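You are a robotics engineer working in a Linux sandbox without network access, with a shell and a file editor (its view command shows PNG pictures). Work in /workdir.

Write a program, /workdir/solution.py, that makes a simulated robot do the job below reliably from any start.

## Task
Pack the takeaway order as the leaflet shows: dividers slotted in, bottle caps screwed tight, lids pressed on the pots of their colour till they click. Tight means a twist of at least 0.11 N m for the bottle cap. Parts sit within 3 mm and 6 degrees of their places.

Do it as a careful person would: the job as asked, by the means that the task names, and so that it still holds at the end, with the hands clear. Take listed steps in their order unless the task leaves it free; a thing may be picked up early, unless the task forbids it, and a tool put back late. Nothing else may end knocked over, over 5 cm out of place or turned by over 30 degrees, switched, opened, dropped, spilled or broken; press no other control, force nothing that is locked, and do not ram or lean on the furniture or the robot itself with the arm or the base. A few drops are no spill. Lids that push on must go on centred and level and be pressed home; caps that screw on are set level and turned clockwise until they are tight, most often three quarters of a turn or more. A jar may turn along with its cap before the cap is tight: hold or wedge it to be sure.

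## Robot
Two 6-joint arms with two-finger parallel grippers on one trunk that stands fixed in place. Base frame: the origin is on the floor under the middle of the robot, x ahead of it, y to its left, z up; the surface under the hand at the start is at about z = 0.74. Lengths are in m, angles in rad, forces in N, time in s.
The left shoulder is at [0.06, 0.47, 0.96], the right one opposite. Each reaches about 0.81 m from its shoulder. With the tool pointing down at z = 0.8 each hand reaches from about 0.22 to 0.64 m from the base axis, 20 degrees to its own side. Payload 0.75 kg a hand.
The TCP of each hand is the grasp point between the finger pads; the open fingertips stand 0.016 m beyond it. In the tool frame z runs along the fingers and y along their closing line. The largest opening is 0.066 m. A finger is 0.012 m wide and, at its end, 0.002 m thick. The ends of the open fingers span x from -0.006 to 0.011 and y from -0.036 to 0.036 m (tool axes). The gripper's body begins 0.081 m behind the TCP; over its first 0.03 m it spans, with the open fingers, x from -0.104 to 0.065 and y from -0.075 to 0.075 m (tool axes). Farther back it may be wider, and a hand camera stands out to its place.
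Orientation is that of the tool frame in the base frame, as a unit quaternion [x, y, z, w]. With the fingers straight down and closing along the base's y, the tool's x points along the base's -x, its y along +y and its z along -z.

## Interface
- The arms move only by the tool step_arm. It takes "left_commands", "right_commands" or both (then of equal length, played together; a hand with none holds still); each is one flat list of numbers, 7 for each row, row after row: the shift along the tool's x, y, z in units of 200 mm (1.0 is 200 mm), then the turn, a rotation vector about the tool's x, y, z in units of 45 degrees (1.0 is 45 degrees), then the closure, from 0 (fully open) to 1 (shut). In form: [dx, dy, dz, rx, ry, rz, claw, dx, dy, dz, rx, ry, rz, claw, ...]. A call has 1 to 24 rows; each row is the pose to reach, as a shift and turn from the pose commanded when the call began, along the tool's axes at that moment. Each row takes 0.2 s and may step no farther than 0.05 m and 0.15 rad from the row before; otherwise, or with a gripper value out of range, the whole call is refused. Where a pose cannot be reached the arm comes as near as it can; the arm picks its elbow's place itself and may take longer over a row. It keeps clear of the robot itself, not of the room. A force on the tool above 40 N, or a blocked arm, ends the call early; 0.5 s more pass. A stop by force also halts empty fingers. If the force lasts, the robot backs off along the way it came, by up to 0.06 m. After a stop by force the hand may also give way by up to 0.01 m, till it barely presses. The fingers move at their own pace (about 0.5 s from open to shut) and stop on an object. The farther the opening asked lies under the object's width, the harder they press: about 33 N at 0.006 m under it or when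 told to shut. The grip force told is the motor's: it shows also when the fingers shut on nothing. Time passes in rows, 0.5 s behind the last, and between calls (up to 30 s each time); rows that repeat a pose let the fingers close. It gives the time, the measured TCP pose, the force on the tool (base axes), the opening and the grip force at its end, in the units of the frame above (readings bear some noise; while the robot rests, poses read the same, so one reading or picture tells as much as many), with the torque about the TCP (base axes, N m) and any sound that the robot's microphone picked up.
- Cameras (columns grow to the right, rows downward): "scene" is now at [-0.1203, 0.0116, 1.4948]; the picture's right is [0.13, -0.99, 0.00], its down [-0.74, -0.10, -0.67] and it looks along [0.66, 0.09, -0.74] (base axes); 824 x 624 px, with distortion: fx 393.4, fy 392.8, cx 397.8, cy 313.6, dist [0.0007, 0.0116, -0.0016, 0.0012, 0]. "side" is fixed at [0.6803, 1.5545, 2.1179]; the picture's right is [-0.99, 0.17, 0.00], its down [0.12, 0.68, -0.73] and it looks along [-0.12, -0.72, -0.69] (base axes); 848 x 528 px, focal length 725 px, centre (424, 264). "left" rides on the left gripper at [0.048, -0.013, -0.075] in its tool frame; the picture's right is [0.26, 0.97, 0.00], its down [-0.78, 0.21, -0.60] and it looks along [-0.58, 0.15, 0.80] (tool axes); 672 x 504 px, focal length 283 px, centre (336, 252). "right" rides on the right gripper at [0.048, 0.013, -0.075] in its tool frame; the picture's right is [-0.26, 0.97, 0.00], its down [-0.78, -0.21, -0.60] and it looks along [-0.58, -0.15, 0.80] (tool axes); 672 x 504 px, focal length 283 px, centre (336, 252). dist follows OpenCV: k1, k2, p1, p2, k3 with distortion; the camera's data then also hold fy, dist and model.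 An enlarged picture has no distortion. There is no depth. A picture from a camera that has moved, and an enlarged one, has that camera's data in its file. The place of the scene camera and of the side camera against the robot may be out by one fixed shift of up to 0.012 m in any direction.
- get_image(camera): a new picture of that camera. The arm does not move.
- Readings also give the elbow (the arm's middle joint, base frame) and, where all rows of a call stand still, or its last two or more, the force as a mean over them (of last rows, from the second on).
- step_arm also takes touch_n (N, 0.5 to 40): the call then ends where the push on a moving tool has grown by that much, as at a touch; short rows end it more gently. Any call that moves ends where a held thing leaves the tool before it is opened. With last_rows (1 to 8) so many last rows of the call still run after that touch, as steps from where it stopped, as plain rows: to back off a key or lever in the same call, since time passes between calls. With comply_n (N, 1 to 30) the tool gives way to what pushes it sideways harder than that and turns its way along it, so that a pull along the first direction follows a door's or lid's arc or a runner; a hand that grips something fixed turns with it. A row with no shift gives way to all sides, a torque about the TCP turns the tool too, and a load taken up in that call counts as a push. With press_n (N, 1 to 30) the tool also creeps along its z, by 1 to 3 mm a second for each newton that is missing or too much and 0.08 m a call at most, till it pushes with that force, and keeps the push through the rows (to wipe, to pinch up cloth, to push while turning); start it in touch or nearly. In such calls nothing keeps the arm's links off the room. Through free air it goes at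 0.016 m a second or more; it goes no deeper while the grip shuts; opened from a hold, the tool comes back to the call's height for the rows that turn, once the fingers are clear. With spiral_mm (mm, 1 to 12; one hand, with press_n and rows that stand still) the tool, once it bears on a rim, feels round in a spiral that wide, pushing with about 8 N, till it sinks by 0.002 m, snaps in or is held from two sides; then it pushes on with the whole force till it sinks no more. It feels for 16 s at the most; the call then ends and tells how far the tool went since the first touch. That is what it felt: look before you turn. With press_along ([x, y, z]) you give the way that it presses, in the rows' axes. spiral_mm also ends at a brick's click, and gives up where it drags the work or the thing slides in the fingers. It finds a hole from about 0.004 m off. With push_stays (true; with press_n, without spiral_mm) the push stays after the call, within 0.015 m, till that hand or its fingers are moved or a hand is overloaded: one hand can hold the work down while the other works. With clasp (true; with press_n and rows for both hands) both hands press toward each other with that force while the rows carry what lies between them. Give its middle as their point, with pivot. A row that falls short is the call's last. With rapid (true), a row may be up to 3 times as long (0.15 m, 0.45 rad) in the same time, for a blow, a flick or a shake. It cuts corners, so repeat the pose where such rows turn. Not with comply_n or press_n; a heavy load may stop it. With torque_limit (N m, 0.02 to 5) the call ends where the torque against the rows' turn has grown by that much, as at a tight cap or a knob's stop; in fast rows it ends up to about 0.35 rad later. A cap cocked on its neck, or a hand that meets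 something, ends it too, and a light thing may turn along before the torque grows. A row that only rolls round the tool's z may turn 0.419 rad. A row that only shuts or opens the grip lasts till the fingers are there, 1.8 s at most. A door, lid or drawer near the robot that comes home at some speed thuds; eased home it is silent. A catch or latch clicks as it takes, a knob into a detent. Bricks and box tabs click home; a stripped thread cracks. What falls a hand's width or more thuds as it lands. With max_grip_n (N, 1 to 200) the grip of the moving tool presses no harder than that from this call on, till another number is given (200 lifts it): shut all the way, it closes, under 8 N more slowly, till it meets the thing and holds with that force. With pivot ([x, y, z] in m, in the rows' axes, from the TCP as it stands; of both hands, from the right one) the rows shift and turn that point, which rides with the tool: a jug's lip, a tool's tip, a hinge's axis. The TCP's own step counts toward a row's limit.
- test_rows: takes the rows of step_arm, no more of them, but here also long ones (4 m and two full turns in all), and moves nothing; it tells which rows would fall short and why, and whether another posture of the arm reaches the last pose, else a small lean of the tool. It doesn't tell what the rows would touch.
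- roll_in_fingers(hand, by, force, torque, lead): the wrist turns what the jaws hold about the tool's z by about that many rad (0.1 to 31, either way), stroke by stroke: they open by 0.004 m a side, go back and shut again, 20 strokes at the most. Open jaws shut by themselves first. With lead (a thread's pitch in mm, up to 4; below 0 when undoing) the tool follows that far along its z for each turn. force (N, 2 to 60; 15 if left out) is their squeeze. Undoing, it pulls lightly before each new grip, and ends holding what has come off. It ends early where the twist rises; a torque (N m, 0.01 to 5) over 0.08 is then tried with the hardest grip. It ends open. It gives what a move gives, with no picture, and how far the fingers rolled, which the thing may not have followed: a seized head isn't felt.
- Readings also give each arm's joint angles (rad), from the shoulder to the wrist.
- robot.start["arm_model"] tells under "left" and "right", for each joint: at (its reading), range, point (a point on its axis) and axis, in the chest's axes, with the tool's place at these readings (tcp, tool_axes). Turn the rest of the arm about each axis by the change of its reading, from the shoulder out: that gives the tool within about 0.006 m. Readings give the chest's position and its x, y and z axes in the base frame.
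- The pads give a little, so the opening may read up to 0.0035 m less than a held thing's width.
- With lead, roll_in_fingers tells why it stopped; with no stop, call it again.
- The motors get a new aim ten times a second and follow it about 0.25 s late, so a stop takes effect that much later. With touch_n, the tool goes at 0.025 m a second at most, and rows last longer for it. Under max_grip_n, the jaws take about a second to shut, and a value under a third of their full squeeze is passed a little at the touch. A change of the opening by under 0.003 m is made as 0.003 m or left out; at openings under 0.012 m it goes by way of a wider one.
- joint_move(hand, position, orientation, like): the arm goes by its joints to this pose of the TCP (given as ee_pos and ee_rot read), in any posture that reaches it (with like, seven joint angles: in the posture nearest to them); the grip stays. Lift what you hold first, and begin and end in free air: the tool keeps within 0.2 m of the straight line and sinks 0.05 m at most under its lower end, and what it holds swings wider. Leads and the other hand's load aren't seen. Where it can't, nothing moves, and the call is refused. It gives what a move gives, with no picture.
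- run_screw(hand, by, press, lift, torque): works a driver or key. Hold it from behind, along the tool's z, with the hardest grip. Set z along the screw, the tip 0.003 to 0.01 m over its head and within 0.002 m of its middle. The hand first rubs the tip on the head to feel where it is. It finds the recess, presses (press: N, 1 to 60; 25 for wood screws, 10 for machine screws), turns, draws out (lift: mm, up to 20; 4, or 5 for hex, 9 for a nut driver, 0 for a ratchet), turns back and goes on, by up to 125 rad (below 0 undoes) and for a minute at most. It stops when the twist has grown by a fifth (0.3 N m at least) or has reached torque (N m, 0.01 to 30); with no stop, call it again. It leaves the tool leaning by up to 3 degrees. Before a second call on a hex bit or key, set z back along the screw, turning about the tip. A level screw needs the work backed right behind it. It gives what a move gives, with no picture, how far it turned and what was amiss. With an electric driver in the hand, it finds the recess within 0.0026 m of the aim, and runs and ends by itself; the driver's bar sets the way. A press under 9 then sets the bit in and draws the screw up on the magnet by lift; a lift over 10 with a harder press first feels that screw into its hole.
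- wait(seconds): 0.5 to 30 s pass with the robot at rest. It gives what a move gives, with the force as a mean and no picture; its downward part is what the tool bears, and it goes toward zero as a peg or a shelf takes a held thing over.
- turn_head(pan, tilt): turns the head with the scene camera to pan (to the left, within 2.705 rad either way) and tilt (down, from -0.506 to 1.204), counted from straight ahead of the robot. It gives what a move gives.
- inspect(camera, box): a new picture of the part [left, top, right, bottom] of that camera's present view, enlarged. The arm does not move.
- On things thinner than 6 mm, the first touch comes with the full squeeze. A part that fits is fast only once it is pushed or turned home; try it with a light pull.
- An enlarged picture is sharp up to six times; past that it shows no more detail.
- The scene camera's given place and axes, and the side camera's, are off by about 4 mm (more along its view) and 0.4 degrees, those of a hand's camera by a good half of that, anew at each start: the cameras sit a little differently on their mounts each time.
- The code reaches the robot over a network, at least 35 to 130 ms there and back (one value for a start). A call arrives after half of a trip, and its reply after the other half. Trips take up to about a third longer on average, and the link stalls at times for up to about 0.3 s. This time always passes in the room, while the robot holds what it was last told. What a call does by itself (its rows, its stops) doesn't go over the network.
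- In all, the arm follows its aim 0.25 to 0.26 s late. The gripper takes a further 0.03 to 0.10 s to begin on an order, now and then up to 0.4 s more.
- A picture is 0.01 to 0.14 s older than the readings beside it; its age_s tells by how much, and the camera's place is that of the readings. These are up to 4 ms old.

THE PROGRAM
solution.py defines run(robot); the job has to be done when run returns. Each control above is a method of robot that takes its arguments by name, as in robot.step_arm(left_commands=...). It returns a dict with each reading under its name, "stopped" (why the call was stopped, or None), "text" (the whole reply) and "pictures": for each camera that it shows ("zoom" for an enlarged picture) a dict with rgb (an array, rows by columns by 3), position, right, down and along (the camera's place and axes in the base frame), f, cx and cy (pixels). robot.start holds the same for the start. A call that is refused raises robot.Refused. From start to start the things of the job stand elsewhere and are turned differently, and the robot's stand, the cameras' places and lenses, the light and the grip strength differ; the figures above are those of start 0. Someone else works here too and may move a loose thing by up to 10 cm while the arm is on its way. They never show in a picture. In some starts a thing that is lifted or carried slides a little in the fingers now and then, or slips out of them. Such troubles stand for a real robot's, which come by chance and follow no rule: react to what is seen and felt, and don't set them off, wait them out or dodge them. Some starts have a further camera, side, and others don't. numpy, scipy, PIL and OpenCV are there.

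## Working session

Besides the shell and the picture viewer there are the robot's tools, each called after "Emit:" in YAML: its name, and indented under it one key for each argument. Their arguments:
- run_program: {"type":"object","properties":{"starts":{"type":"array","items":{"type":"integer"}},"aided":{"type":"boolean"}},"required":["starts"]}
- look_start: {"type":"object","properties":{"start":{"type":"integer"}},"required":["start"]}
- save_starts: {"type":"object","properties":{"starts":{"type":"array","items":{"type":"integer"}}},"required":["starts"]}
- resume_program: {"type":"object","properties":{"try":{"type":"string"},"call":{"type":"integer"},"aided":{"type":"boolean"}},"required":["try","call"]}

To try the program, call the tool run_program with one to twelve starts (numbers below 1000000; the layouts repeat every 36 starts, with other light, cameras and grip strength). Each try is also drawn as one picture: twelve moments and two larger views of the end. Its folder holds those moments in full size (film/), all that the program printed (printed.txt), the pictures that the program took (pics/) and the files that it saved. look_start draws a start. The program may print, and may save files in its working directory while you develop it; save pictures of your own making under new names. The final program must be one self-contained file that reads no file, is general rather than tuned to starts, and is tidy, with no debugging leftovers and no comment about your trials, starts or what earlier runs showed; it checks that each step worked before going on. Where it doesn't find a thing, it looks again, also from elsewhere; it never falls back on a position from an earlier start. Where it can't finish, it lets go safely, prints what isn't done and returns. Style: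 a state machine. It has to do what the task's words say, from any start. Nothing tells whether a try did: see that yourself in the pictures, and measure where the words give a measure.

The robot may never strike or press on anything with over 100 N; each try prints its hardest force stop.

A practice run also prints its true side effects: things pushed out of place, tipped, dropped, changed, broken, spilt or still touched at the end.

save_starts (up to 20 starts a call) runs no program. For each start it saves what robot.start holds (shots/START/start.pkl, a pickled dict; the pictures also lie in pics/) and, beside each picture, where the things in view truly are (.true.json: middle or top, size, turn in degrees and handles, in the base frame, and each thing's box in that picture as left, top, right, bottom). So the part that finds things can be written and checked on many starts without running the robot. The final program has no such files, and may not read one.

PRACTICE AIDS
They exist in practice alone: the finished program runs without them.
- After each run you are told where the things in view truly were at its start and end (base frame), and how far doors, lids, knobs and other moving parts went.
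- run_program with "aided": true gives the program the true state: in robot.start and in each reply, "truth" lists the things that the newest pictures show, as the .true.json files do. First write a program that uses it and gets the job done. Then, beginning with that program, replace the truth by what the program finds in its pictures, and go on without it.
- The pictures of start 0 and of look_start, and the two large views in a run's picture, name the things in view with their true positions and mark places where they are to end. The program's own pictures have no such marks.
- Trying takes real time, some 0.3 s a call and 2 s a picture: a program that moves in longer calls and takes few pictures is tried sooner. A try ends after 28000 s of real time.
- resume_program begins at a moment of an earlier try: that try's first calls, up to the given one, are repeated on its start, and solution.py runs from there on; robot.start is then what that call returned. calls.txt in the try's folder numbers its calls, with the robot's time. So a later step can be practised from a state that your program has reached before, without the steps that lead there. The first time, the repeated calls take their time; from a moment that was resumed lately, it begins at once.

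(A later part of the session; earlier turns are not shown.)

```bash
cd /workdir && cat src/30_vision.py src/40_kinematics.py
```

```text
# ------------------------------------------------------------------------------------------------------ vision

class View:
    """A picture, with its colours scaled so that the table is a neutral grey of 128."""

    def __init__(self, picture, grey):
        self.f, self.centre = picture['f'], np.array([picture['cx'], picture['cy']])
        self.size = np.array(picture['rgb'].shape[1::-1])
        self.rgb = cv2.GaussianBlur(picture['rgb'].astype(np.float32), (0, 0), 0.7) * np.float32(128 / grey)
        self.channels = {}

    def project(self, X):
        return self.centre + self.f * X[..., :2] / np.maximum(X[..., 2:], 1e-3)

    def contains(self, pixels, border=3):
        return np.all((pixels > border) & (pixels < self.size - border), -1)

    def look_up(self, image, X):
        """An image's values where points in the camera's frame show; zero for those out of view."""
        pixels = self.project(X)
        x, y = np.moveaxis(np.clip(pixels, 0, self.size - 1).astype(int), -1, 0)
        return image[y, x] * (self.contains(pixels, 0) & (X[..., 2] > 0.01))

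    def channel(self, which):
        if which not in self.channels:
            r, g, b = cv2.split(self.rgb)
            self.channels[which] = {LIGHT: lambda: (r + g + b) / 3, DARK: lambda: (r + g + b) / -3,
                                    WARM: lambda: 1.5 * r - 0.5 * b, BLUE: lambda: b - r,
                                    RED: lambda: r - g - np.abs(g - b), GREEN: lambda: 1.5 * (g - r),
                                    YELLOW: lambda: 1.5 * np.minimum(r, g) - 0.5 * r - b,
                                    ANY: lambda: self.rgb}[which]()
        return self.channels[which]

    def shows(self, colour, scale):
        """Where the picture has a colour; `scale` is roughly how many pixels a metre covers."""
        rgb = cv2.GaussianBlur(self.rgb, (0, 0), 4 * MM * scale) if colour == 'toast' else self.rgb
        r, g, b = cv2.split(rgb / (rgb.max(2, keepdims=True) + 10))
        light, blue = rgb.max(2), b - r > 0.3
        from_blue = cv2.distanceTransform(np.uint8(~blue), cv2.DIST_L2, 3) / scale
        if colour == 'rack':
            return cv2.distanceTransform(np.uint8(from_blue < 0.022), cv2.DIST_L2, 3) / scale > 0.02
        return {'blue': blue,
                'table': (np.abs(r - g) < 0.05) & (np.abs(g - b) < 0.05) & (light > 90) & (light < 150),
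                'bottle': blue | (from_blue < 0.06) & (light > 140) & (np.abs(r - b) < 0.3),
                'red': (r - g > 0.42) & (np.abs(g - b) < 0.22),
                'yellow': (g - b > 0.42) & (r > g),
                'green': (g - r > 0.1) & (g - b > 0.15),
                'card': (r - g > 0.1) & (r - g < 0.5) & (g - b > 0.1) & (g - b < 0.45),
                'toast': (r - g > 0.065) & (r - g < 0.5) & (g - b < 0.14) & (light > 130),
                'paper': (light > 165) | (np.maximum(np.abs(r - g), np.abs(g - b)) > 0.15)}[colour]

    def covered(self, bodies, margin):
        """The pixels that some bodies, each with its pose in the camera's frame, take up."""
        mask = np.zeros(self.size[::-1], np.uint8)
        for body, M in bodies:
            for part in body.parts:
                seen = clip_to_front(carry(M, part))
                if len(seen):
                    outline = cv2.convexHull(np.clip(self.project(seen), -3e4, 3e4).astype(np.int32))
                    cv2.fillConvexPoly(mask, outline, 1)
        return cv2.dilate(mask, np.ones((2 * margin + 1,) * 2, np.uint8)) > 0

    def slopes(self, channel, pixels, normals, reach):
        """Offsets along the normals, and how steeply the channel rises there."""
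        s = np.arange(-np.ceil(reach) - 1, np.ceil(reach) + 1.01, 0.5)
        across = normals[:, None, ::-1] * [1, -1]
        spots = pixels[:, None] + s[:, None] * normals[:, None]
        profile = sum(sample(self.channel(channel), spots + k * across) for k in (-1.2, 0, 1.2)) / 3
        slope = profile[:, 2:] - profile[:, :-2]
        return s[1:-1], norm(slope, axis=2) / 1.7 if channel == ANY else slope

    def edge_maps(self, channel, low, high, slack):
        """For each of eight directions, how well an edge shows within `slack` pixels, in a part of the picture."""
        part = self.channel(channel)[low[1]:high[1], low[0]:high[0]]
        gx, gy = cv2.Sobel(part, -1, 1, 0) / 8, cv2.Sobel(part, -1, 0, 1) / 8
        disc = cv2.getStructuringElement(cv2.MORPH_ELLIPSE, (2 * slack + 1,) * 2)
        maps = []
        for a in np.arange(8) * np.pi / 4:
            c, s = np.float32(np.cos(a)), np.float32(np.sin(a))
            along, across = c * gx + s * gy, s * gx - c * gy
            if channel == ANY:
                along, across = norm(along, axis=2) / 1.7, norm(across, axis=2) / 1.7
            strength = np.clip((along - np.abs(across) - 1.5) / 8, 0, 1)
            maps.append(cv2.blur(cv2.dilate(strength, disc), (slack | 1,) * 2))
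        return np.array(maps)


def clip_to_front(X, near=15 * MM):
    """Points that span the part of a convex set that lies in front of a camera."""
    front, back = X[X[:, 2] >= near], X[X[:, 2] < near]
    a, b = front[:, None], back[None]
    cuts = a + (b - a) * (near - a[..., 2:]) / (b[..., 2:] - a[..., 2:])
    return np.concatenate([front, cuts.reshape(-1, 3)])


def sample(image, pixels):
    spots = (pixels - 0.5).astype(np.float32)
    return cv2.remap(image, spots[..., 0], spots[..., 1], cv2.INTER_LINEAR, borderMode=cv2.BORDER_REPLICATE)


def outline_samples(view, M, points, bands):
    """Edge samples on the outline that a convex set of points has, seen from the camera."""
    seen = carry(M, points)
    if seen[:, 2].min() < 5 * MM:
        return np.zeros((0, 10))
    pixels = view.project(seen)
    order = cv2.convexHull(pixels.astype(np.float32), returnPoints=False)[:, 0]
    order = np.r_[order, order[0]]
    run = np.r_[0, np.cumsum(norm(np.diff(pixels[order], axis=0), axis=1))]
    count = int(np.clip(run[-1] / 3, 24, 130))
    at = (np.arange(count) + 0.5) * run[-1] / count
    k = np.searchsorted(run, at) - 1
    a, b = points[order[k]], points[order[k + 1]]
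    X = a + ((at - run[k]) / (run[k + 1] - run[k]))[:, None] * (b - a)
    rows = np.c_[X, (b - a) / norm(b - a, axis=1)[:, None], points.mean(0) - X, np.full(count, -1)]
    for low, high, channel in bands:
        rows[(X[:, 2] >= low * MM) & (X[:, 2] <= high * MM), 9] = channel
    return rows[rows[:, 9] >= 0]


def visible_samples(view, shape, M, screens):
    """The edge samples of a shape that should show in a view, when its pose in the camera's frame is M."""
    rows = [outline_samples(view, M, points, bands) for points, bands in shape.outlines]
    rows = np.concatenate(rows + ([] if shape.edges is None else [shape.edges]))
    seen = carry(M, rows[:, :3])
    keep = (seen[:, 2] > 20 * MM) & view.contains(view.project(seen))
    keep[keep] = ~shape.body.hides(inv(M)[:3, 3], rows[keep, :3])
    for body, to_body, alike, neighbour in screens:
        if keep.any():
            to_body = to_body if neighbour is None else neighbour @ inv(M)
            keep[keep] = ~body.hides(to_body[:3, 3], carry(to_body, seen[keep]), alike)
    return rows[keep]


class Edges:
    """The edge samples of a rigid group of shapes, each given with its place in the group and its screens."""

    def __init__(self, view, group, M):
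        rows = []
        for shape, place, screens in group:
            own = visible_samples(view, shape, M @ place, screens)
            R = place[:3, :3].T
            rows.append(np.c_[carry(place, own[:, :3]), own[:, 3:6] @ R, own[:, 6:9] @ R, own[:, 9]])
        rows = np.concatenate(rows)
        seen = carry(M, rows[:, :3])
        self.points, self.channels, self.pixels = rows[:, :3], rows[:, 9].astype(int), view.project(seen)
        lens = np.zeros((len(rows), 2, 3))
        lens[:, 0, 0] = lens[:, 1, 1] = view.f
        lens[:, :, 2] = view.centre - self.pixels
        moves = lens @ M[:3, :3] / seen[:, 2, None, None]
        self.flow = np.concatenate([moves, np.cross(self.points[:, None], moves)], 2)
        tangent, inward = (np.einsum('nij,nj->ni', moves, rows[:, k:k + 3]) for k in (3, 6))
        normals = tangent[:, ::-1] * [1, -1] / (norm(tangent, axis=1)[:, None] + 1e-9)
        self.normals = normals * np.where((normals * inward).sum(1) < 0, -1, 1)[:, None]
        self.rates = np.einsum('ni,nij->nj', self.normals, self.flow)

    def __len__(self):
        return len(self.points)

    def spread(self, cov):
        """How many pixels the samples may be off, for a given covariance of the pose."""
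        return np.sqrt(np.percentile(np.einsum('nij,jk,nik->n', self.flow, cov, self.flow), 80))

    def offsets(self, view, reach):
        """How far along its normal each sample finds its edge in the picture; NaN where it finds none."""
        found = np.full(len(self), np.nan)
        for channel in np.unique(self.channels):
            mine = np.flatnonzero(self.channels == channel)
            s, slope = view.slopes(channel, self.pixels[mine], self.normals[mine], reach)
            before, here, after = slope[:, :-2], slope[:, 1:-1], slope[:, 2:]
            peaks = (here >= before) & (here > after) & (here > 4)
            merit = peaks * np.sqrt(np.clip(here, 0, 40)) * np.exp(-0.7 * (s[1:-1] / reach) ** 2)
            best = np.arange(len(mine)), merit.argmax(1)
            a, b, c = before[best], here[best], after[best]
            fine = s[1:-1][best[1]] + 0.25 * (a - c) / np.minimum(a - 2 * b + c, -1e-6)
            found[mine] = np.where(peaks[best], fine, np.nan)
        return found


@dataclass
class Fit:
    twist: np.ndarray           # from the expected pose to the fitted one
    weight: np.ndarray          # information that the picture holds on the twist
    pull: np.ndarray            # weight times the twist that the picture alone would give
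    expected: int               # edge samples that should show
    matched: int                # those of them that do
    surprise: float             # squared Mahalanobis length of the twist

    @property
    def share(self):
        return self.matched / max(self.expected, 1)

    @property
    def good(self):
        return self.share > 0.55 and self.matched >= 12 and self.surprise < 30

    @property
    def absent(self):
        return self.share < 0.35 and self.expected >= 30

    @property
    def merit(self):
        return self.matched / (self.expected + 10) - 0.004 * self.surprise


def guess_twists(view, edges, M, cov, rng):
    """A few poses within the uncertainty at which the picture shows many of the shape's edges, and their slack."""
    spread = edges.spread(cov)
    slack = int(np.clip(spread / 4, 2, 7))
    pick = np.unique(np.linspace(0, len(edges) - 1, 150).astype(int))
    points, channels = edges.points[pick], edges.channels[pick]
    bins = np.round(np.arctan2(*edges.normals[pick].T[::-1]) / (np.pi / 4)).astype(int) % 8
    low = np.maximum(edges.pixels.min(0) - 4 * spread - 12, 0).astype(int)
    high = np.minimum(edges.pixels.max(0) + 4 * spread + 12, view.size).astype(int)
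    maps = {c: view.edge_maps(c, low, high, slack) for c in np.unique(channels)}
    root, precision = np.linalg.cholesky(cov), inv(cov)

    def rate(twists):
        pixels = view.project(carry(M @ from_twist(twists), points))
        inside = np.all((pixels >= low) & (pixels < high), -1)
        x, y = np.moveaxis(np.clip(pixels - low, 0, high - low - 1).astype(int), -1, 0)
        total = sum((m[bins[channels == c], y[:, channels == c], x[:, channels == c]] * inside[:, channels == c]).sum(1)
                    for c, m in maps.items())
        return total / len(pick) - 0.004 * np.einsum('ni,ij,nj->n', twists, precision, twists)

    twists = 1.3 * rng.standard_normal((int(np.clip(12 * spread ** 2, 200, 2500)), 6)) @ root.T
    for scale in (0.3, 0.12):
        best = twists[np.argsort(-rate(twists))[:25]]
        twists = np.r_[best, np.repeat(best, 16, 0) + scale * rng.standard_normal((400, 6)) @ root.T]
    guesses = []
    for twist in twists[np.argsort(-rate(twists))]:
        if all(np.abs(edges.rates @ (twist - other)).mean() > slack for other in guesses):
            guesses.append(twist)
        if len(guesses) == 3:
            break
    return guesses, slack


def refine(view, group, M, cov, twist, reach):
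    """Robust least squares on the edges, with an unknown common bias of the edges as a seventh value."""
    prior = np.zeros((7, 7))
    prior[:6, :6], prior[6, 6] = inv(cov), 1 / 0.3 ** 2
    reaches = [r for r in (reach, reach / 2) if r > 2.2] + [2.0, 1.5]
    for reach in reaches:
        edges = Edges(view, group, M @ from_twist(twist))
        offsets = edges.offsets(view, reach)
        ok = np.isfinite(offsets)
        if ok.sum() < 8:
            return Fit(twist, np.zeros((6, 6)), np.zeros(6), len(edges), 0, 0.0)
        J, offsets = np.c_[edges.rates, edges.channels != ANY][ok], offsets[ok]
        step = np.zeros(7)
        for scale in np.array([0.8, 0.5, 0.35, 0.3]) * reach:
            w = min(1, 50 / ok.sum()) / (0.3 * reach) ** 2 / (1 + ((offsets - J @ step) / scale) ** 2) ** 2
            H, g = J.T * w @ J, J.T * w @ offsets
            step = np.linalg.solve(H + prior, g - prior[:, :6] @ twist)
        start, twist = twist, to_twist(from_twist(twist) @ from_twist(step[:6]))
    share = H[:6, 6] / (H[6, 6] + prior[6, 6])
    weight = H[:6, :6] - np.outer(share, H[6, :6])
    return Fit(twist, weight, g[:6] - share * g[6] + weight @ start, len(edges),
               int((np.abs(offsets - J @ step) < 0.9).sum()), twist @ prior[:6, :6] @ twist)


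def fit_group(view, group, M, cov, rng):
    """Fits a group near its expected pose M in the camera's frame. None if too little of it should show."""
    edges = Edges(view, group, M)
    if len(edges) < 16:
        return None
    if len(group) == 1 and group[0][0].round:
        cov = cov * np.outer(*[[1, 1, 1, 1, 1, 0]] * 2)
    cov = cov + np.diag([0.1 * MM] * 3 + [0.05 * DEG] * 3) ** 2
    spread = edges.spread(cov)
    fits = [refine(view, group, M, cov, np.zeros(6), min(1 + 1.5 * spread, 8))]
    if spread > 1.2 and fits[0].share < (0.8 if spread < 6 else 0.92):
        guesses, slack = guess_twists(view, edges, M, cov, rng)
        fits += [refine(view, group, M, cov, guess, 1.5 * slack + 1) for guess in guesses]
    return max(fits, key=lambda fit: fit.merit)


def colour_match(view, shape, poses, verdict):
    """For poses in the camera's frame, the shares of a shape's probes that speak for and against it."""
    votes = view.look_up(verdict, carry(poses, shape.probes))
    spills = 0 if shape.halo is None else (view.look_up(verdict, carry(poses, shape.halo)) > 0).mean(-1)
    return (votes > 0).mean(-1), (votes < 0).mean(-1) + spills


# -------------------------------------------------------------------------------------------------- kinematics

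SIDES = {'left': 1, 'right': -1}
UPPER_ARM = np.array([0.06, 0.0, 0.3])
FOREARM = 0.3
HAND = 0.2
OPENING = 66 * MM
JOINT_LOW = np.array([-3.0, -1.75, 0.56, -2.9, 0.25, -2.9])
JOINT_HIGH = np.array([3.0, 1.17, 2.9, 2.9, 2.1, 2.9])
WRIST_TO_TOOL = np.array([[0, 0, 1], [0, 1, 0], [-1, 0, 0.0]])
CAMERA_MOUNTS = {'left': [0.0479, -0.0126, -0.0755, -0.5432, -0.4187, 1.2648],
                 'right': [0.0479, 0.0128, -0.0757, -0.4477, -0.5833, 1.7590]}

# One finger, from its tip's inner face outwards, and the rest of the hand, in the tool's frame.
FINGERTIP = np.array([[-1.4, 0, 16], [8.6, 0, 16], [8.6, 1.6, 16], [-1.4, 1.6, 16], [-22.1, 5.6, -42],
                      [15.6, 5.3, -42], [20.1, 27.4, -42], [-23.5, 27.4, -42]]) * MM
KNUCKLE = np.concatenate([FINGERTIP[4:], box((-28, 31), (6.5, 29), (-52, -59)), box((-24, 24), (7, 30), (-82, -83))])
PALM = (box((-30, 28), (-76, 76), (-81, -104)), box((-42, 42), (-20, 20), (-92, -106)),
        box((-26, 26), (-26, 26), (-104, -215)), box((-116, -58), (-23, 23), (-84, -142)),
        box((-60, -20), (-14, 14), (-108, -142)))
FINGER_SHAPES = {s: Shape(Body(FINGERTIP * [1, s, 1]), 'dark', ((FINGERTIP * [1, s, 1], ((-30, 20, DARK),)),))
                 for s in (1, -1)}
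FINGER_BODIES = {s: Body(FINGERTIP * [1, s, 1], KNUCKLE * [1, s, 1]) for s in (1, -1)}
LENS_HOUSING = box((-11, 11), (-11, 11), (-25, -3))
FOREARM_BODY = Body(box((-30, 200), (-22, 22), (-22, 22)), box((200, 320), (-34, 34), (-30, 30)))
PLATFORM = Body(box((-300, 177), (-625, 625), (740, 835)),
                *[rings([(70, 830), (70, 990)], 12) + [0.06, 0.47 * s, 0] for s in (1, -1)])
UPPER_ARM_BODY = Body(box((-25, 25), (-30, 30), (-30, 300)), box((-25, 90), (-40, 40), (240, 330)))


def shoulder(side):
    return np.array([0.06, 0.47 * side, 0.96])


def link_poses(side, q):
    """Poses of upper arm, forearm and tool, and the joints' axes and points on them, from the shoulder."""
    R1 = turn(2, -side * q[0]) @ turn(1, q[1])
    R2 = R1 @ turn(1, q[2] - np.pi / 2)
    R3 = R2 @ turn(0, -side * q[3])
    R5 = R3 @ turn(1, q[4]) @ turn(0, -side * q[5])
    p0, elbow = np.zeros(3), R1 @ UPPER_ARM
    wrist = elbow + FOREARM * R2[:, 0]
    axes = np.array([[0, 0, -side], R1[:, 1], R1[:, 1], -side * R2[:, 0], R3[:, 1], -side * R5[:, 0]])
    tool = pose(R5 @ WRIST_TO_TOOL, wrist + HAND * R5[:, 0])
    return pose(R1, p0), pose(R3, elbow), tool, axes, np.array([p0, p0, elbow, wrist, wrist, wrist])


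def forward(side, q):
    return link_poses(side, q)[2]


def inverse(side, tools):
    """Joint angles, elbow up and wrist bent down, for a tool pose or a stack of them."""
    w = tools[..., :3, 3] - HAND * tools[..., :3, 2]
    upper, kink = norm(UPPER_ARM), np.arctan2(UPPER_ARM[0], UPPER_ARM[2])
    bend = np.arccos(np.clip(((w ** 2).sum(-1) - upper ** 2 - FOREARM ** 2) / (2 * upper * FOREARM), -1, 1))
    heading = np.arctan2(w[..., 1], w[..., 0])
    q1 = (np.arctan2(np.hypot(w[..., 0], w[..., 1]), w[..., 2]) - kink
          - np.arctan2(FOREARM * np.sin(bend), upper + FOREARM * np.cos(bend)))
    forearm = turn(2, heading) @ turn(1, q1 + bend + kink - np.pi / 2)
    M = np.swapaxes(forearm, -1, -2) @ tools[..., :3, :3] @ WRIST_TO_TOOL.T
    return np.stack([-side * heading, q1, bend + kink, -side * np.arctan2(M[..., 1, 0], -M[..., 2, 0]),
                     np.arccos(np.clip(M[..., 0, 0], -1, 1)), -side * np.arctan2(M[..., 0, 1], M[..., 0, 2])], -1)


def pointing(heading, lean):
    """A tool that points down, leaning towards the heading, and closes along a level line."""
    return turn(2, heading) @ turn(1, -np.asarray(lean)) @ np.diag([-1.0, 1.0, -1.0])


def heading_of(tool):
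    return np.arctan2(-tool[..., 0, 1], tool[..., 1, 1])
```

```bash
cd /workdir && cat src/50_belief.py src/55_arm.py
```

```text
# ------------------------------------------------------------------------------------------------------ belief

def sigmas(across, up, tilt, yaw):
    """Standard deviations of a twist, from millimetres and degrees."""
    return np.array([across * MM, across * MM, up * MM, tilt * DEG, tilt * DEG, yaw * DEG])


class Filter:
    """Error-state Kalman filter over blocks of six values."""

    def __init__(self):
        self.cov = np.zeros((0, 0))
        self.blocks = []

    def add(self, block, sigma):
        block.span = slice(len(self.cov), len(self.cov) + 6)
        self.blocks.append(block)
        self.cov = np.pad(self.cov, (0, 6))
        self.loosen(block, sigma)

    def loosen(self, block, sigma, keep=1.0):
        """Adds uncertainty to a block, of which only the share `keep` is remembered."""
        self.cov[block.span] *= keep
        self.cov[:, block.span] *= keep
        self.cov[block.span, block.span] += np.diag(np.square(sigma))

    def update(self, A, weight, pull):
        cross = self.cov @ A.T
        gain = cross @ inv(np.eye(6) + weight @ A @ cross)
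        self.cov -= gain @ weight @ cross.T
        self.cov = (self.cov + self.cov.T) / 2
        change = gain @ pull
        for block in self.blocks:
            block.nudge(change[block.span])


class JointError:
    """By how much an arm's joints truly stand beyond their readings."""

    def __init__(self, belief, sigma):
        self.value = np.zeros(6)
        belief.add(self, sigma)

    def nudge(self, change):
        self.value = self.value + change


class Frame:
    """An uncertain pose, in the base frame or in that of a parent that carries it."""

    def __init__(self, belief, local, sigma, parent=None):
        self.belief, self.local, self.parent = belief, local, parent
        belief.add(self, sigma)

    def nudge(self, change):
        self.local = self.local @ from_twist(change)

    @property
    def pose(self):
        return self.local if self.parent is None else self.parent.pose @ self.local

    @property
    def position(self):
        return self.pose[:3, 3]

    def sensitivity(self):
        """How the filter's values move this frame, as twists in the base frame."""
        J = np.zeros((6, len(self.belief.cov))) if self.parent is None else self.parent.sensitivity()
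        J[:, self.span] = adjoint(self.pose)
        return J

    def sensitivity_from(self, other):
        """How they move it against another frame, as twists in its own frame."""
        return adjoint(inv(self.pose)) @ (self.sensitivity() - (0 if other is None else other.sensitivity()))

    def doubt(self, other):
        A = self.sensitivity_from(other)
        return A @ self.belief.cov @ A.T

    def attach(self, parent):
        """Hands the frame over to another parent without moving it."""
        A, cov = self.sensitivity_from(parent), self.belief.cov
        cov[self.span] = A @ cov
        cov[:, self.span] = cov @ A.T
        self.local, self.parent = (self.pose if parent is None else inv(parent.pose) @ self.pose), parent

    def reset(self, parent, local, sigma):
        self.parent, self.local = parent, local
        self.belief.loosen(self, sigma, 0.0)

    def loosen(self, sigma):
        self.belief.loosen(self, sigma)

    @property
    def carried_by(self):
        return self.parent.carried_by if isinstance(self.parent, Frame) else self.parent


class Thing(Frame):
    def __init__(self, belief, kind):
        super().__init__(belief, np.eye(4), sigmas(1, 1, 1, 1))
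        self.kind, self.shape = kind, SHAPES[kind]
        self.found = False          # whether its pose on its parent can be trusted
        self.slot = None            # its place in the carrier, once it is there
        self.fit = None             # how it showed in the latest picture that should have shown it

    @property
    def known(self):
        return self.found and (not isinstance(self.parent, Thing) or self.parent.known)

    def rides_on(self, other):
        return self.parent is other or isinstance(self.parent, Thing) and self.parent.rides_on(other)


class Camera(Frame):
    def __init__(self, belief, name, local, sigma, parent=None):
        super().__init__(belief, local, sigma, parent)
        self.name = name
        self.lens = self.grey = None


# --------------------------------------------------------------------------------------------------------- arm

JOINT_BIAS = np.array([0.7, 0.35, 0.5, 2.3, 2.0, 2.5]) * DEG
JOINT_DRIFT = np.array([0.07, 0.1, 0.12, 0.18, 0.18, 0.15]) * DEG
FRICTION = np.array([1.8, 13.0, 7.0, 1.5, 3.0, 2.5]) * 1e-3     # by how much each joint trails its command, rad


def blend(a, b, t):
    """The pose at share t of the way from a to b, with the wrist's centre going straight."""
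    R = a[:3, :3] @ Rotation.from_rotvec(t * to_twist(inv(a) @ b)[3:]).as_matrix()
    wrist = (1 - t) * carry(a, [0, 0, -HAND]) + t * carry(b, [0, 0, -HAND])
    return pose(R, wrist + HAND * R[:, 2])


def length_in_rows(a, b, stride, swing):
    x = to_twist(inv(a) @ b)
    return max(norm(x[:3]) / stride, norm(x[3:]) / swing)


def resample(path, stride, swing, ease=False):
    """Evenly timed poses along a path, without its first one."""
    run = np.r_[0, np.cumsum([length_in_rows(a, b, stride, swing) + 1e-6 for a, b in zip(path, path[1:])])]
    if ease:
        t = np.linspace(0, 1, int(np.ceil(1.5 * run[-1])) + 2)[1:]
        marks = run[-1] * t * t * (3 - 2 * t)
    else:
        marks = np.concatenate([np.linspace(a, b, int(np.ceil(b - a)) + 1)[1:] for a, b in zip(run, run[1:])])
    legs = np.clip(np.searchsorted(run, marks - 1e-9) - 1, 0, len(path) - 2)
    return [blend(path[k], path[k + 1], (m - run[k]) / (run[k + 1] - run[k])) for k, m in zip(legs, marks)]


class Arm:
    """One arm: where it truly is, and moves that make up for the friction in its joints."""

    def __init__(self, world, name):
        self.world, self.name, self.side = world, name, SIDES[name]
        self.base = Frame(world.belief, pose(p=shoulder(self.side)), sigmas(6, 2, 0.12, 0.05))
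        self.bias = JointError(world.belief, JOINT_BIAS)
        self.drift = JointError(world.belief, JOINT_DRIFT)
        mount = from_twist(np.array(CAMERA_MOUNTS[name]))
        self.camera = Camera(world.belief, name, mount, sigmas(3, 4, 0.3, 0.3), self)
        self.palm = Body(*PALM, carry(mount, LENS_HOUSING))
        self.reading = None
        self.lag = np.zeros(6)          # command minus reading
        self.claw = 0.0
        self.held = None

    def read(self, reply):
        q = np.delete(reply[self.name + '_joint angles'], 2)
        _, _, tool, axes, points = link_poses(self.side, q)
        J = np.cross(axes, tool[:3, 3] - points).T
        missing = reply[self.name + '_ee_pos'] - shoulder(self.side) - tool[:3, 3]
        q = q + J.T @ np.linalg.solve(J @ J.T + 0.01 * np.eye(3), missing)
        if self.reading is not None:
            way = norm((q - self.reading) * [1, 1, 1, 0.6, 0.6, 0.4])
            keep = np.exp(-way / 1.2) if way > 2e-3 else 1.0
            self.drift.value = self.drift.value * keep
            self.world.belief.loosen(self.drift, JOINT_DRIFT * np.sqrt(1 - keep ** 2), keep)
        self.reading = q
        self.opening = reply[self.name + '_grip_width']
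        self.force = np.array(reply[self.name + '_contact_force'])
        self.torque = np.array(reply[self.name + '_ft_torque'])

    @property
    def error(self):
        return self.bias.value + self.drift.value

    @property
    def pose(self):
        return self.base.pose @ forward(self.side, self.reading + self.error)

    def sensitivity(self):
        _, _, _, axes, points = link_poses(self.side, self.reading + self.error)
        J = self.base.sensitivity()
        J[:, self.bias.span] = J[:, self.drift.span] = adjoint(self.base.pose) @ np.c_[np.cross(points, axes), axes].T
        return J

    def finger(self, s):
        return self.pose @ shift(y=s * self.opening / 2)

    def bodies(self):
        upper, forearm, tool = self.base.pose @ link_poses(self.side, self.reading + self.error)[:3]
        return [(FINGER_BODIES[1], self.finger(1)), (FINGER_BODIES[-1], self.finger(-1)), (self.palm, tool),
                (FOREARM_BODY, forearm), (UPPER_ARM_BODY, upper)]

    def joints_for(self, tools):
        return inverse(self.side, inv(self.base.pose) @ tools) - self.error

    def reaches(self, tools, margin=0.0):
        q = self.joints_for(tools)
        return np.all((q >= JOINT_LOW + margin) & (q <= JOINT_HIGH - margin), -1)

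    def send(self, commands, **options):
        """Plays commanded poses, given as they would read, in one call."""
        start = inv(forward(self.side, self.reading + self.lag))
        rows = [np.r_[to_twist(start @ c) / np.repeat([0.2, np.pi / 4], 3), self.claw] for c in commands]
        reply = self.world.robot.step_arm(**{self.name + '_commands': np.ravel(rows).tolist()}, **options)
        self.world.read(reply)
        return reply

    def follow(self, tools, touching=False, hold=0, **options):
        """Takes the tool through true poses. Each joint is led by as much as it trails in its direction."""
        last, lag, commands = self.reading, self.lag, [forward(self.side, self.reading + self.lag)]
        marks = []
        for q in self.joints_for(tools):
            way = np.sign(q - last) * (np.abs(q - last) > 6e-4)
            lead = FRICTION if touching else np.clip(way * lag, FRICTION, 1.6 * FRICTION)
            lag = np.where(way == 0, lag, way * lead)
            last = np.where(way == 0, last, q)
            steps = resample([commands[-1], forward(self.side, last + lag)], 0.046, 0.14)
            commands += steps
            marks += [(last, way)] * len(steps)
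        commands, marks = commands[1:] + commands[-1:] * hold, marks + marks[-1:] * hold
        for k in range(0, len(commands), 24):
            before, part = self.reading, commands[k:k + 24]
            reply = self.send(part, **options)
            self.note_lag(part[-1], before, marks[k:k + 24], touching, reply['stopped'])
            if reply['stopped']:
                break
        return reply

    def note_lag(self, command, before, marks, touching, stopped):
        self.lag = wrap(inverse(self.side, command) - self.reading)
        if stopped:
            self.lag = np.zeros(6)
        elif not touching:
            run, sign, last = np.zeros(6), np.zeros(6), before
            for q, way in marks[:-1] + [(self.reading, marks[-1][1])]:
                turned = (way != 0) & (way != sign)
                run, sign = np.where(turned, 0, run) + q - last, np.where(turned, way, sign)
                last = q
            far = sign * run > 0.03
            self.lag = np.where(far, sign * FRICTION, np.clip(self.lag, -1.6 * FRICTION, 1.6 * FRICTION))

    def go(self, path, gentle=False, **options):
        tools = resample([self.pose] + list(path), 0.036, 0.12, gentle)
        return self.follow(tools, **options)

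    def set_opening(self, opening):
        self.claw = float(np.clip(1 - opening / OPENING, 0, 1))

    def grip(self, opening, **options):
        self.set_opening(opening)
        return self.send([forward(self.side, self.reading + self.lag)], **options)
```

```bash
cd /workdir && cat src/60_world.py src/70_planning.py
```

```text
# ------------------------------------------------------------------------------------------------------- world

INVENTORY = (['carrier', 'leaflet', 'rack', 'long divider'] + 2 * ['short divider'] + 3 * ['bottle']
             + [c + part for part in (' pot', ' lid') for c in SAUCES] + 2 * ['toast'] + 3 * ['cap'])


ON_TABLE = sigmas(7, 0.4, 0.3, 6)
RACK_SLOTS = [shift(0, y, 7 * MM) for y in (0.04, 0.0, -0.04)]
TABLE_LOW, TABLE_HIGH = np.array([0.17, -0.62]), np.array([0.86, 0.85])


def given_pose(picture):
    u, _, v = np.linalg.svd(np.stack([picture['right'], picture['down'], picture['along']], 1))
    return pose(u @ v, picture['position'])


class World:
    """What is known of the robot and the things, and the looking that keeps it up to date."""

    def __init__(self, robot):
        self.robot = robot
        self.rng = np.random.default_rng(0)
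        self.belief = Filter()
        self.arms = [Arm(self, name) for name in SIDES]
        pictures = robot.start['pictures']
        self.scene = Camera(self.belief, 'scene', given_pose(pictures['scene']), sigmas(8, 10, 0.5, 0.5))
        for camera in [self.scene] + [arm.camera for arm in self.arms]:
            camera.lens = View(pictures[camera.name], np.ones(3))
            camera.lens.rgb = None
            camera.grey = np.full(3, 128.0)
        self.things = [Thing(self.belief, kind) for kind in INVENTORY]
        self.carrier, self.leaflet, self.rack = self.things[:3]
        for divider, slot in zip(self.things[3:6], RACK_SLOTS):
            divider.reset(self.rack, slot, sigmas(1, 0.4, 1, 0.5))
            divider.found = True
        self.read(robot.start)

    def read(self, reply):
        for arm in self.arms:
            arm.read(reply)

    def photograph(self, camera, around=None):
        """A new picture, enlarged to the part that shows some points if they are given."""
        lens = camera.lens
        if around is None:
            return self.robot.get_image(camera=camera.name)['pictures'][camera.name]
        pixels = lens.project(carry(inv(camera.pose), around))
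        low, high = np.clip(pixels.min(0), 0, lens.size), np.clip(pixels.max(0), 0, lens.size)
        size = lens.size * np.clip(((high - low + 12) / lens.size).max(), 1 / 5, 0.98)
        low = np.clip((low + high - size) / 2, 0, lens.size - size)
        corners = [int(round(v)) for v in (*low, *(low + size))]
        return self.robot.inspect(camera=camera.name, box=corners)['pictures']['zoom']

    def bodies(self, camera):
        """Everything that may stand in the way of a view: body, pose and the thing that it is, if any."""
        robot = [(PLATFORM, np.eye(4))] + [(body, M) for arm in self.arms for body, M in arm.bodies()
                                           if body is not arm.palm or camera is not arm.camera]
        return [(*part, None) for part in robot] + [(t.shape.body, t.pose, t) for t in self.things if t.known]

    def member(self, camera, thing, company, bodies):
        """A thing as one of a company that moves with its first, and the bodies that may hide it or blend with it."""
        C, M, shape = camera.pose, thing.pose, thing.shape
        ray = carry(M, shape.body.middle) - C[:3, 3]
        wide = np.arcsin(min(1, (shape.body.radius + 0.03) / norm(ray)))
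        screens = []
        for body, B, other in bodies:
            towards = carry(B, body.middle) - C[:3, 3]
            apart = np.arccos(np.clip(ray @ towards / norm(ray) / norm(towards), -1, 1))
            near = norm(towards) < body.radius or apart < wide + np.arcsin(body.radius / norm(towards))
            if near and other is not thing:
                alike = other is not None and other.shape.colour in ALIKE[shape.colour]
                screens.append((body, inv(B) @ C, alike, inv(B) @ M if other in company else None))
        return shape, inv(company[0].pose) @ M, screens

    def group(self, camera, company):
        bodies = self.bodies(camera)
        return [self.member(camera, thing, company, bodies) for thing in company]

    def riders(self, thing):
        return [other for other in self.things if other.rides_on(thing)]

    def fit(self, view, camera, thing, riders=()):
        group = self.group(camera, [thing, *riders])
        return fit_group(view, group, inv(camera.pose) @ thing.pose, thing.doubt(camera), self.rng)

    def table_grey(self, camera, picture):
        view, C = View(picture, np.full(3, 128.0)), camera.pose
        pixels = np.stack(np.meshgrid(*[np.arange(8, n - 8, 12) for n in view.size]), -1).reshape(-1, 2)
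        rays = np.c_[(pixels - view.centre) / view.f, np.ones(len(pixels))] @ C[:3, :3].T
        spots = C[:2, 3] + rays[:, :2] * (TABLE - C[2, 3]) / np.minimum(rays[:, 2:], -1e-3)
        free = ~view.covered([(body, inv(C) @ B) for body, B, *_ in self.bodies(camera)], 6)[pixels[:, 1], pixels[:, 0]]
        colours = view.rgb[pixels[:, 1], pixels[:, 0]]
        tint = np.abs(colours / (colours.mean(1, keepdims=True) + 1) - camera.grey / camera.grey.mean()).max(1)
        bare = free & (tint < 0.14) & np.all((spots > [0.27, -0.4]) & (spots < [0.8, 0.62]), 1)
        if bare.sum() > 40:
            camera.grey = np.median(colours[bare], 0)
        return camera.grey

    def absorb(self, A, fit, floor):
        """Puts a fit into the filter, but trusts it no further than the standard deviations of the floor."""
        damping = inv(np.eye(6) + fit.weight * floor ** 2)
        self.belief.update(A, damping @ fit.weight, damping @ fit.pull)

    def measure(self, view, camera, thing):
        """Fits a thing near where it is expected. The fit counts only if most of its edges show."""
        fit = self.fit(view, camera, thing)
        if fit and fit.good:
            blur = 0.3 * norm(thing.position - camera.position)
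            floor = thing.shape.vagueness * sigmas(0.15 + blur, 0.3 + blur, 0.25, 0.1)
            self.absorb(thing.sensitivity_from(camera), fit, floor)
        return fit

    def measure_fingers(self, view, arm):
        for s, shape in FINGER_SHAPES.items():
            M = inv(arm.camera.local) @ shift(y=s * arm.opening / 2)
            A = np.zeros((6, len(self.belief.cov)))
            A[:, arm.camera.span] = -adjoint(inv(M))
            fit = fit_group(view, [(shape, np.eye(4), [])], M, A @ self.belief.cov @ A.T, self.rng)
            if fit and fit.good:
                self.absorb(A, fit, sigmas(0.15, 0.2, 0.15, 0.15))

    def lock(self, view, camera, things):
        """Roughly finds a camera's pose from all standing things at once, so that no single one misleads it."""
        anchor, group = things[0], self.group(camera, things)
        M, cov = inv(camera.pose) @ anchor.pose, anchor.doubt(camera)
        edges = Edges(view, group, M)
        if len(edges) > 30 and edges.spread(cov) > 2.5:
            fit = fit_group(view, group, M, cov, self.rng)
            if fit.share < 0.4:
                return False
            self.absorb(anchor.sensitivity_from(camera), fit, sigmas(1.5, 1.5, 0.4, 0.4))
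        return True

    def look(self, camera, around=None):
        """Takes a picture, brings every thing in it up to date and searches it for those that are missing."""
        picture = self.photograph(camera, around)
        view = View(picture, self.table_grey(camera, picture))
        arm = camera.parent
        if arm and around is None and not arm.held:
            self.measure_fingers(view, arm)
        for thing in self.things:
            thing.fit = None
        known = [t for t in self.things if t.known and t is not self.leaflet]
        standing = [t for t in known if not t.carried_by]
        if arm and standing and not self.lock(view, camera, standing):
            return view
        for thing in known:
            thing.fit = self.measure(view, camera, thing)
        for thing in known:
            if thing.fit and thing.fit.absent and thing.parent is None:
                thing.found = False
        for thing in self.things:
            if not thing.found:
                self.search(view, camera, thing)
        return view

    def search(self, view, camera, thing):
        """Tries the likeliest few poses on the table for a missing thing and whatever rides on it."""
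        to_camera, riders = inv(camera.pose), self.riders(thing)
        scale = view.f / norm(carry(to_camera, [0.45, camera.position[1], TABLE]))
        verdict = np.int8(view.shows(thing.shape.colour, scale))
        verdict[(verdict == 0) & (view.shows('table', scale) if riders else True)] = -1
        verdict[view.covered([(body, to_camera @ B) for body, B, *_ in self.bodies(camera)], 2)] = 0
        tried = []
        for M in self.proposals(view, to_camera, thing, verdict):
            if len(tried) < 5 and all(norm((M - other)[:3, 3]) > 0.02 or abs(wrap(yaw_of(M) - yaw_of(other), np.pi)) > 0.3
                                      for other in tried):
                tried.append(M)
        thing.found, best = True, None
        for M in tried + [M @ upright((0, 0, 0), np.pi) for M in tried if riders and not thing.shape.round]:
            thing.reset(None, M, ON_TABLE)
            fit = self.fit(view, camera, thing, riders)
            if fit and fit.good and fit.matched >= 20 and (best is None or fit.merit > best[0]):
                speaks_for, against = colour_match(view, thing.shape, to_camera @ M @ from_twist(fit.twist), verdict)
                if against < 0.3 * speaks_for:
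                    best = fit.merit, M @ from_twist(fit.twist)
            if best and best[0] > 0.75 and not riders:
                break
        thing.found = best is not None
        if best:
            thing.reset(None, upright([*best[1][:2, 3], TABLE], yaw_of(best[1])), ON_TABLE)
            thing.fit = self.fit(view, camera, thing, riders)
            if thing.fit and thing is not self.leaflet:
                thing.loosen(sigmas(50, 0, 0, 0))
                self.absorb(thing.sensitivity_from(camera), thing.fit, sigmas(0.8, 0.8, 0.4, 0.3))

    def proposals(self, view, to_camera, thing, verdict):
        """Poses on the table at which the picture has a thing's colour, the likeliest first."""
        shape = thing.shape
        step = np.clip(shape.body.radius / 8, 5 * MM, 10 * MM)
        x, y = np.meshgrid(*[np.arange(a, b, step) for a, b in zip(TABLE_LOW, TABLE_HIGH)])
        spots = np.c_[x.ravel(), y.ravel(), np.full(x.size, TABLE)]
        facing = -np.pi / 2 if thing.kind == 'leaflet' else 0.0
        seen = carry(to_camera, spots + turn(2, facing) @ shape.probes.mean(0))
        size = int(np.clip(view.f * shape.size[:2].min() / 2 / np.median(norm(seen, axis=1)), 3, 99))
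        density = cv2.blur(np.float32(verdict > 0), (size, size))
        spots = spots[view.look_up(density, seen) > 0.2]
        for other in self.things:
            if other.known:
                spots = spots[other.shape.body.distance(carry(inv(other.pose), spots + [0, 0, 2 * MM])) > 0.01]
        yaws = [0.0] if shape.round else facing + np.arange(-24, 25, 4) * DEG if facing else np.arange(-90, 90, 9) * DEG
        poses = upright(spots[:, None], np.array(yaws)).reshape(-1, 4, 4)
        merit = []
        for part in np.array_split(poses, 1 + len(poses) // 4000):
            speaks_for, against = colour_match(view, shape, to_camera @ part, verdict)
            merit.append(np.where((speaks_for > 0.3) & (against < 0.5 * speaks_for), speaks_for - against, 0))
        merit = np.concatenate(merit)
        order = np.argsort(-merit)[:1500]
        return poses[order[merit[order] > 0]]


# ---------------------------------------------------------------------------------------------------- planning

PAD = np.array([3.6, 0, 14]) * MM       # middle of the fingertips' pads, in the tool's frame
FINGER_POINTS = np.concatenate([skin(FINGERTIP, 5 * MM), skin(KNUCKLE, 12 * MM)])
PALM_POINTS = np.concatenate([skin(part, 18 * MM) for part in PALM])
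LEANS = np.array([0, 8, -8, 15, -15, 22, -22, 29, -29, 36, 43, 50]) * DEG
HEADINGS = np.arange(48) * np.pi / 24
FLIPS = np.array([0, np.pi])


@dataclass
class Grip:
    """How a kind of thing is held. Lengths are in millimetres."""
    width: float
    height: float               # of the fingertips above its foot
    force: float
    spare: float                # by how much the fingers are wider as they come
    slack: float                # and as they leave
    offsets: tuple = (0,)       # places along its length
    lean: float = 50

    def grasps(self):
        """Poses of the tool in the thing's frame, and how awkward each is."""
        lean, offset = (v.ravel() for v in np.meshgrid(LEANS[np.abs(LEANS) <= self.lean * DEG + 1e-6], self.offsets))
        R = pointing(0 * lean, lean)
        pads = np.c_[offset, 0 * offset, self.height + 2 * np.cos(lean) + 5 * np.abs(np.sin(lean))] * MM
        return pose(R, pads - R @ PAD), (lean / (22 * DEG)) ** 2 + (offset / 30) ** 2


GRIPS = {
    'long divider': Grip(3, 22, 30, 18, 9, (0, 16, -16, 48, -48, 62, -62)),
    'short divider': Grip(3, 22, 30, 18, 9, (16, -16, 22, -22, 30, -30, 40, -40, 50, -50)),
    'toast': Grip(29, 52, 5, 24, 12, (0, 12, -12, 24, -24)),
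    'bottle': Grip(54, 62, 25, 12, 9),
    'cap': Grip(36, 3, 20, 18, 10),
    **{c + ' pot': Grip(51, 39, 12, 14, 7) for c in SAUCES},
    **{c + ' lid': Grip(58.5, 2, 12, 7.5, 5) for c in SAUCES},
}


def finger_points(opening):
    half = FINGER_POINTS + [0, opening / 2, 0]
    return np.concatenate([half, half * [1, -1, 1]])


def palm_points(arm):
    return np.concatenate([PALM_POINTS, carry(arm.camera.local, skin(LENS_HOUSING, 11 * MM))])


def clearance(poses, points, obstacles, far=0.03):
    """The least distance between some points, at each of their poses, and the obstacles; at most `far`."""
    least = np.full(len(poses), far)
    middle = (points.min(0) + points.max(0)) / 2
    centres, radius = carry(poses, middle), norm(points - middle, axis=1).max()
    for body, M in obstacles:
        near = body.distance(carry(inv(M), centres), radius + far) < radius + far
        if near.any():
            distances = body.distance(carry(inv(M) @ poses[near], points), far)
            least[near] = np.minimum(least[near], distances.min(1))
    return least


def reach_cost(arm, tools, rise):
    """How awkward it is for an arm to hold the tool at each pose and to lift it from there; infinite if it can't."""
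    q = arm.joints_for(tools)
    fine = arm.reaches(tools, 0.07) & arm.reaches(shift(z=rise) @ tools, 0.03)
    return np.where(fine, (np.maximum(1.0 - q[..., 2], 0) / 0.25) ** 2 + (q[..., 5] / 2.2) ** 2, np.inf)


def stance_cost(arm, tools, opening, obstacles, target, rise):
    """Like reach_cost, with what a narrow space around the hand adds. The fingers may come near the target."""
    cost = reach_cost(arm, tools, rise)
    fine = np.isfinite(cost)
    if fine.any():
        poses, palm, fingers = tools[fine], palm_points(arm), finger_points(opening)
        upper = np.concatenate([palm, fingers[fingers[:, 2] < -0.03]])
        room = np.min([clearance(poses, fingers, obstacles, 0.012),
                       clearance(poses, palm, obstacles + [target], 0.016) - 4 * MM,
                       carry(poses, upper)[..., 2].min(1) - TABLE - 4 * MM], 0)
        cost[fine] += np.where(room > 1 * MM, (np.maximum(9 * MM - room, 0) / (2.5 * MM)) ** 2, np.inf)
    return cost


def stances(arm, thing, M, opening, obstacles, rise):
    """For each grasp of a thing that stands at M, the cost of its best heading, and that heading."""
    grasps, _ = GRIPS[thing.kind].grasps()
    turns = HEADINGS if thing.shape.round else FLIPS
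    tools = M @ upright((0, 0, 0), turns)[None] @ grasps[:, None]
    cost = stance_cost(arm, tools.reshape(-1, 4, 4), opening * MM, obstacles, (thing.shape.body, M), rise)
    cost = cost.reshape(len(grasps), -1)
    return cost.min(1), turns[cost.argmin(1)]


@dataclass
class Plan:
    cost: float
    arm: Arm = None
    grasp: np.ndarray = None    # the tool in the thing's frame
    turn: float = 0.0           # of the thing about its own axis, against its goal's pose


def best_plan(arm, thing, picking, setting):
    """Joins the stances at both ends of a move into the cheapest plan."""
    grasps, awkward = GRIPS[thing.kind].grasps()
    cost = awkward + picking[0] + setting[0]
    k = cost.argmin()
    return Plan(cost[k], arm, upright((0, 0, 0), picking[1][k]) @ grasps[k], setting[1][k] - picking[1][k])


def sweep(arm, a, b, count):
    """Poses from a to b, swung round the shoulder, that tip nothing which is upright at both ends."""
    centre, ends = arm.base.position, []
    for tool in (a, b):
        x, y, z = carry(tool, [0, 0, -HAND]) - centre
        bearing = np.arctan2(y, x)
        ends.append([bearing, np.hypot(x, y), z, bearing + wrap(heading_of(tool) - bearing)])
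    t = np.linspace(0, 1, count)[:, None]
    bearing, radius, z, heading = ((1 - t) * ends[0] + t * ends[1]).T
    first, last = (turn(2, -end[3]) @ tool[:3, :3] for end, tool in zip(ends, (a, b)))
    R = turn(2, heading) @ first @ Rotation.from_rotvec(t * Rotation.from_matrix(first.T @ last).as_rotvec()).as_matrix()
    wrist = centre + np.c_[radius * np.cos(bearing), radius * np.sin(bearing), z]
    return pose(R, wrist + HAND * R[..., 2])


def find_path(arm, goal, load, obstacles):
    """A way to a pose of the tool: straight up, across above everything, and straight down. None if there is none."""
    start = arm.pose
    points = np.concatenate([finger_points(arm.opening)[::2], palm_points(arm), load])
    count = 3 + int(max(norm((goal - start)[:3, 3]) / 0.015, np.abs(arm.joints_for(goal) - arm.reading).max() / 0.06))
    across = sweep(arm, start, goal, count)
    inwards = arm.base.position - across[:, :3, 3]
    inwards = inwards * [1, 1, 0] / norm(inwards[:, :2], axis=1)[:, None]
    along = np.linspace(0, 1, count)
    hump = np.clip(4 * np.minimum(along, 1 - along), 0, 1)
    for margin in (0.025, 0.015, 0.008, 0.004):
        for retreat in (0.0, 0.04, 0.09, 0.16):
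            path = pose(p=retreat * hump[:, None] * inwards) @ across
            lifts = np.zeros(count)
            for _ in range(30):
                poses = shift(z=lifts) @ path
                room = np.minimum(clearance(poses, points, obstacles), carry(poses, points)[..., 2].min(1) - TABLE)
                if room.min() >= margin:
                    break
                lifts[room < margin] += 0.01
            heights = arch(path[:, 2, 3] + lifts)
            path = shift(z=heights - path[:, 2, 3]) @ path
            if room.min() >= margin and arm.reaches(path).all():
                return [*path, goal]
    return None


def arch(heights):
    """The lowest curve above the heights that never sags, held level for a little longer round each peak."""
    padded = np.pad(heights, 1, 'edge')
    heights = np.max([padded[:-2], padded[1:-1], padded[2:]], 0)
    i, j, k = np.meshgrid(*[np.arange(len(heights))] * 3, indexing='ij', sparse=True)
    chords = heights[i] + (heights[j] - heights[i]) * (k - i) / np.maximum(j - i, 1)
    return np.where((i <= k) & (k <= j), chords, -np.inf).max((0, 1))
```

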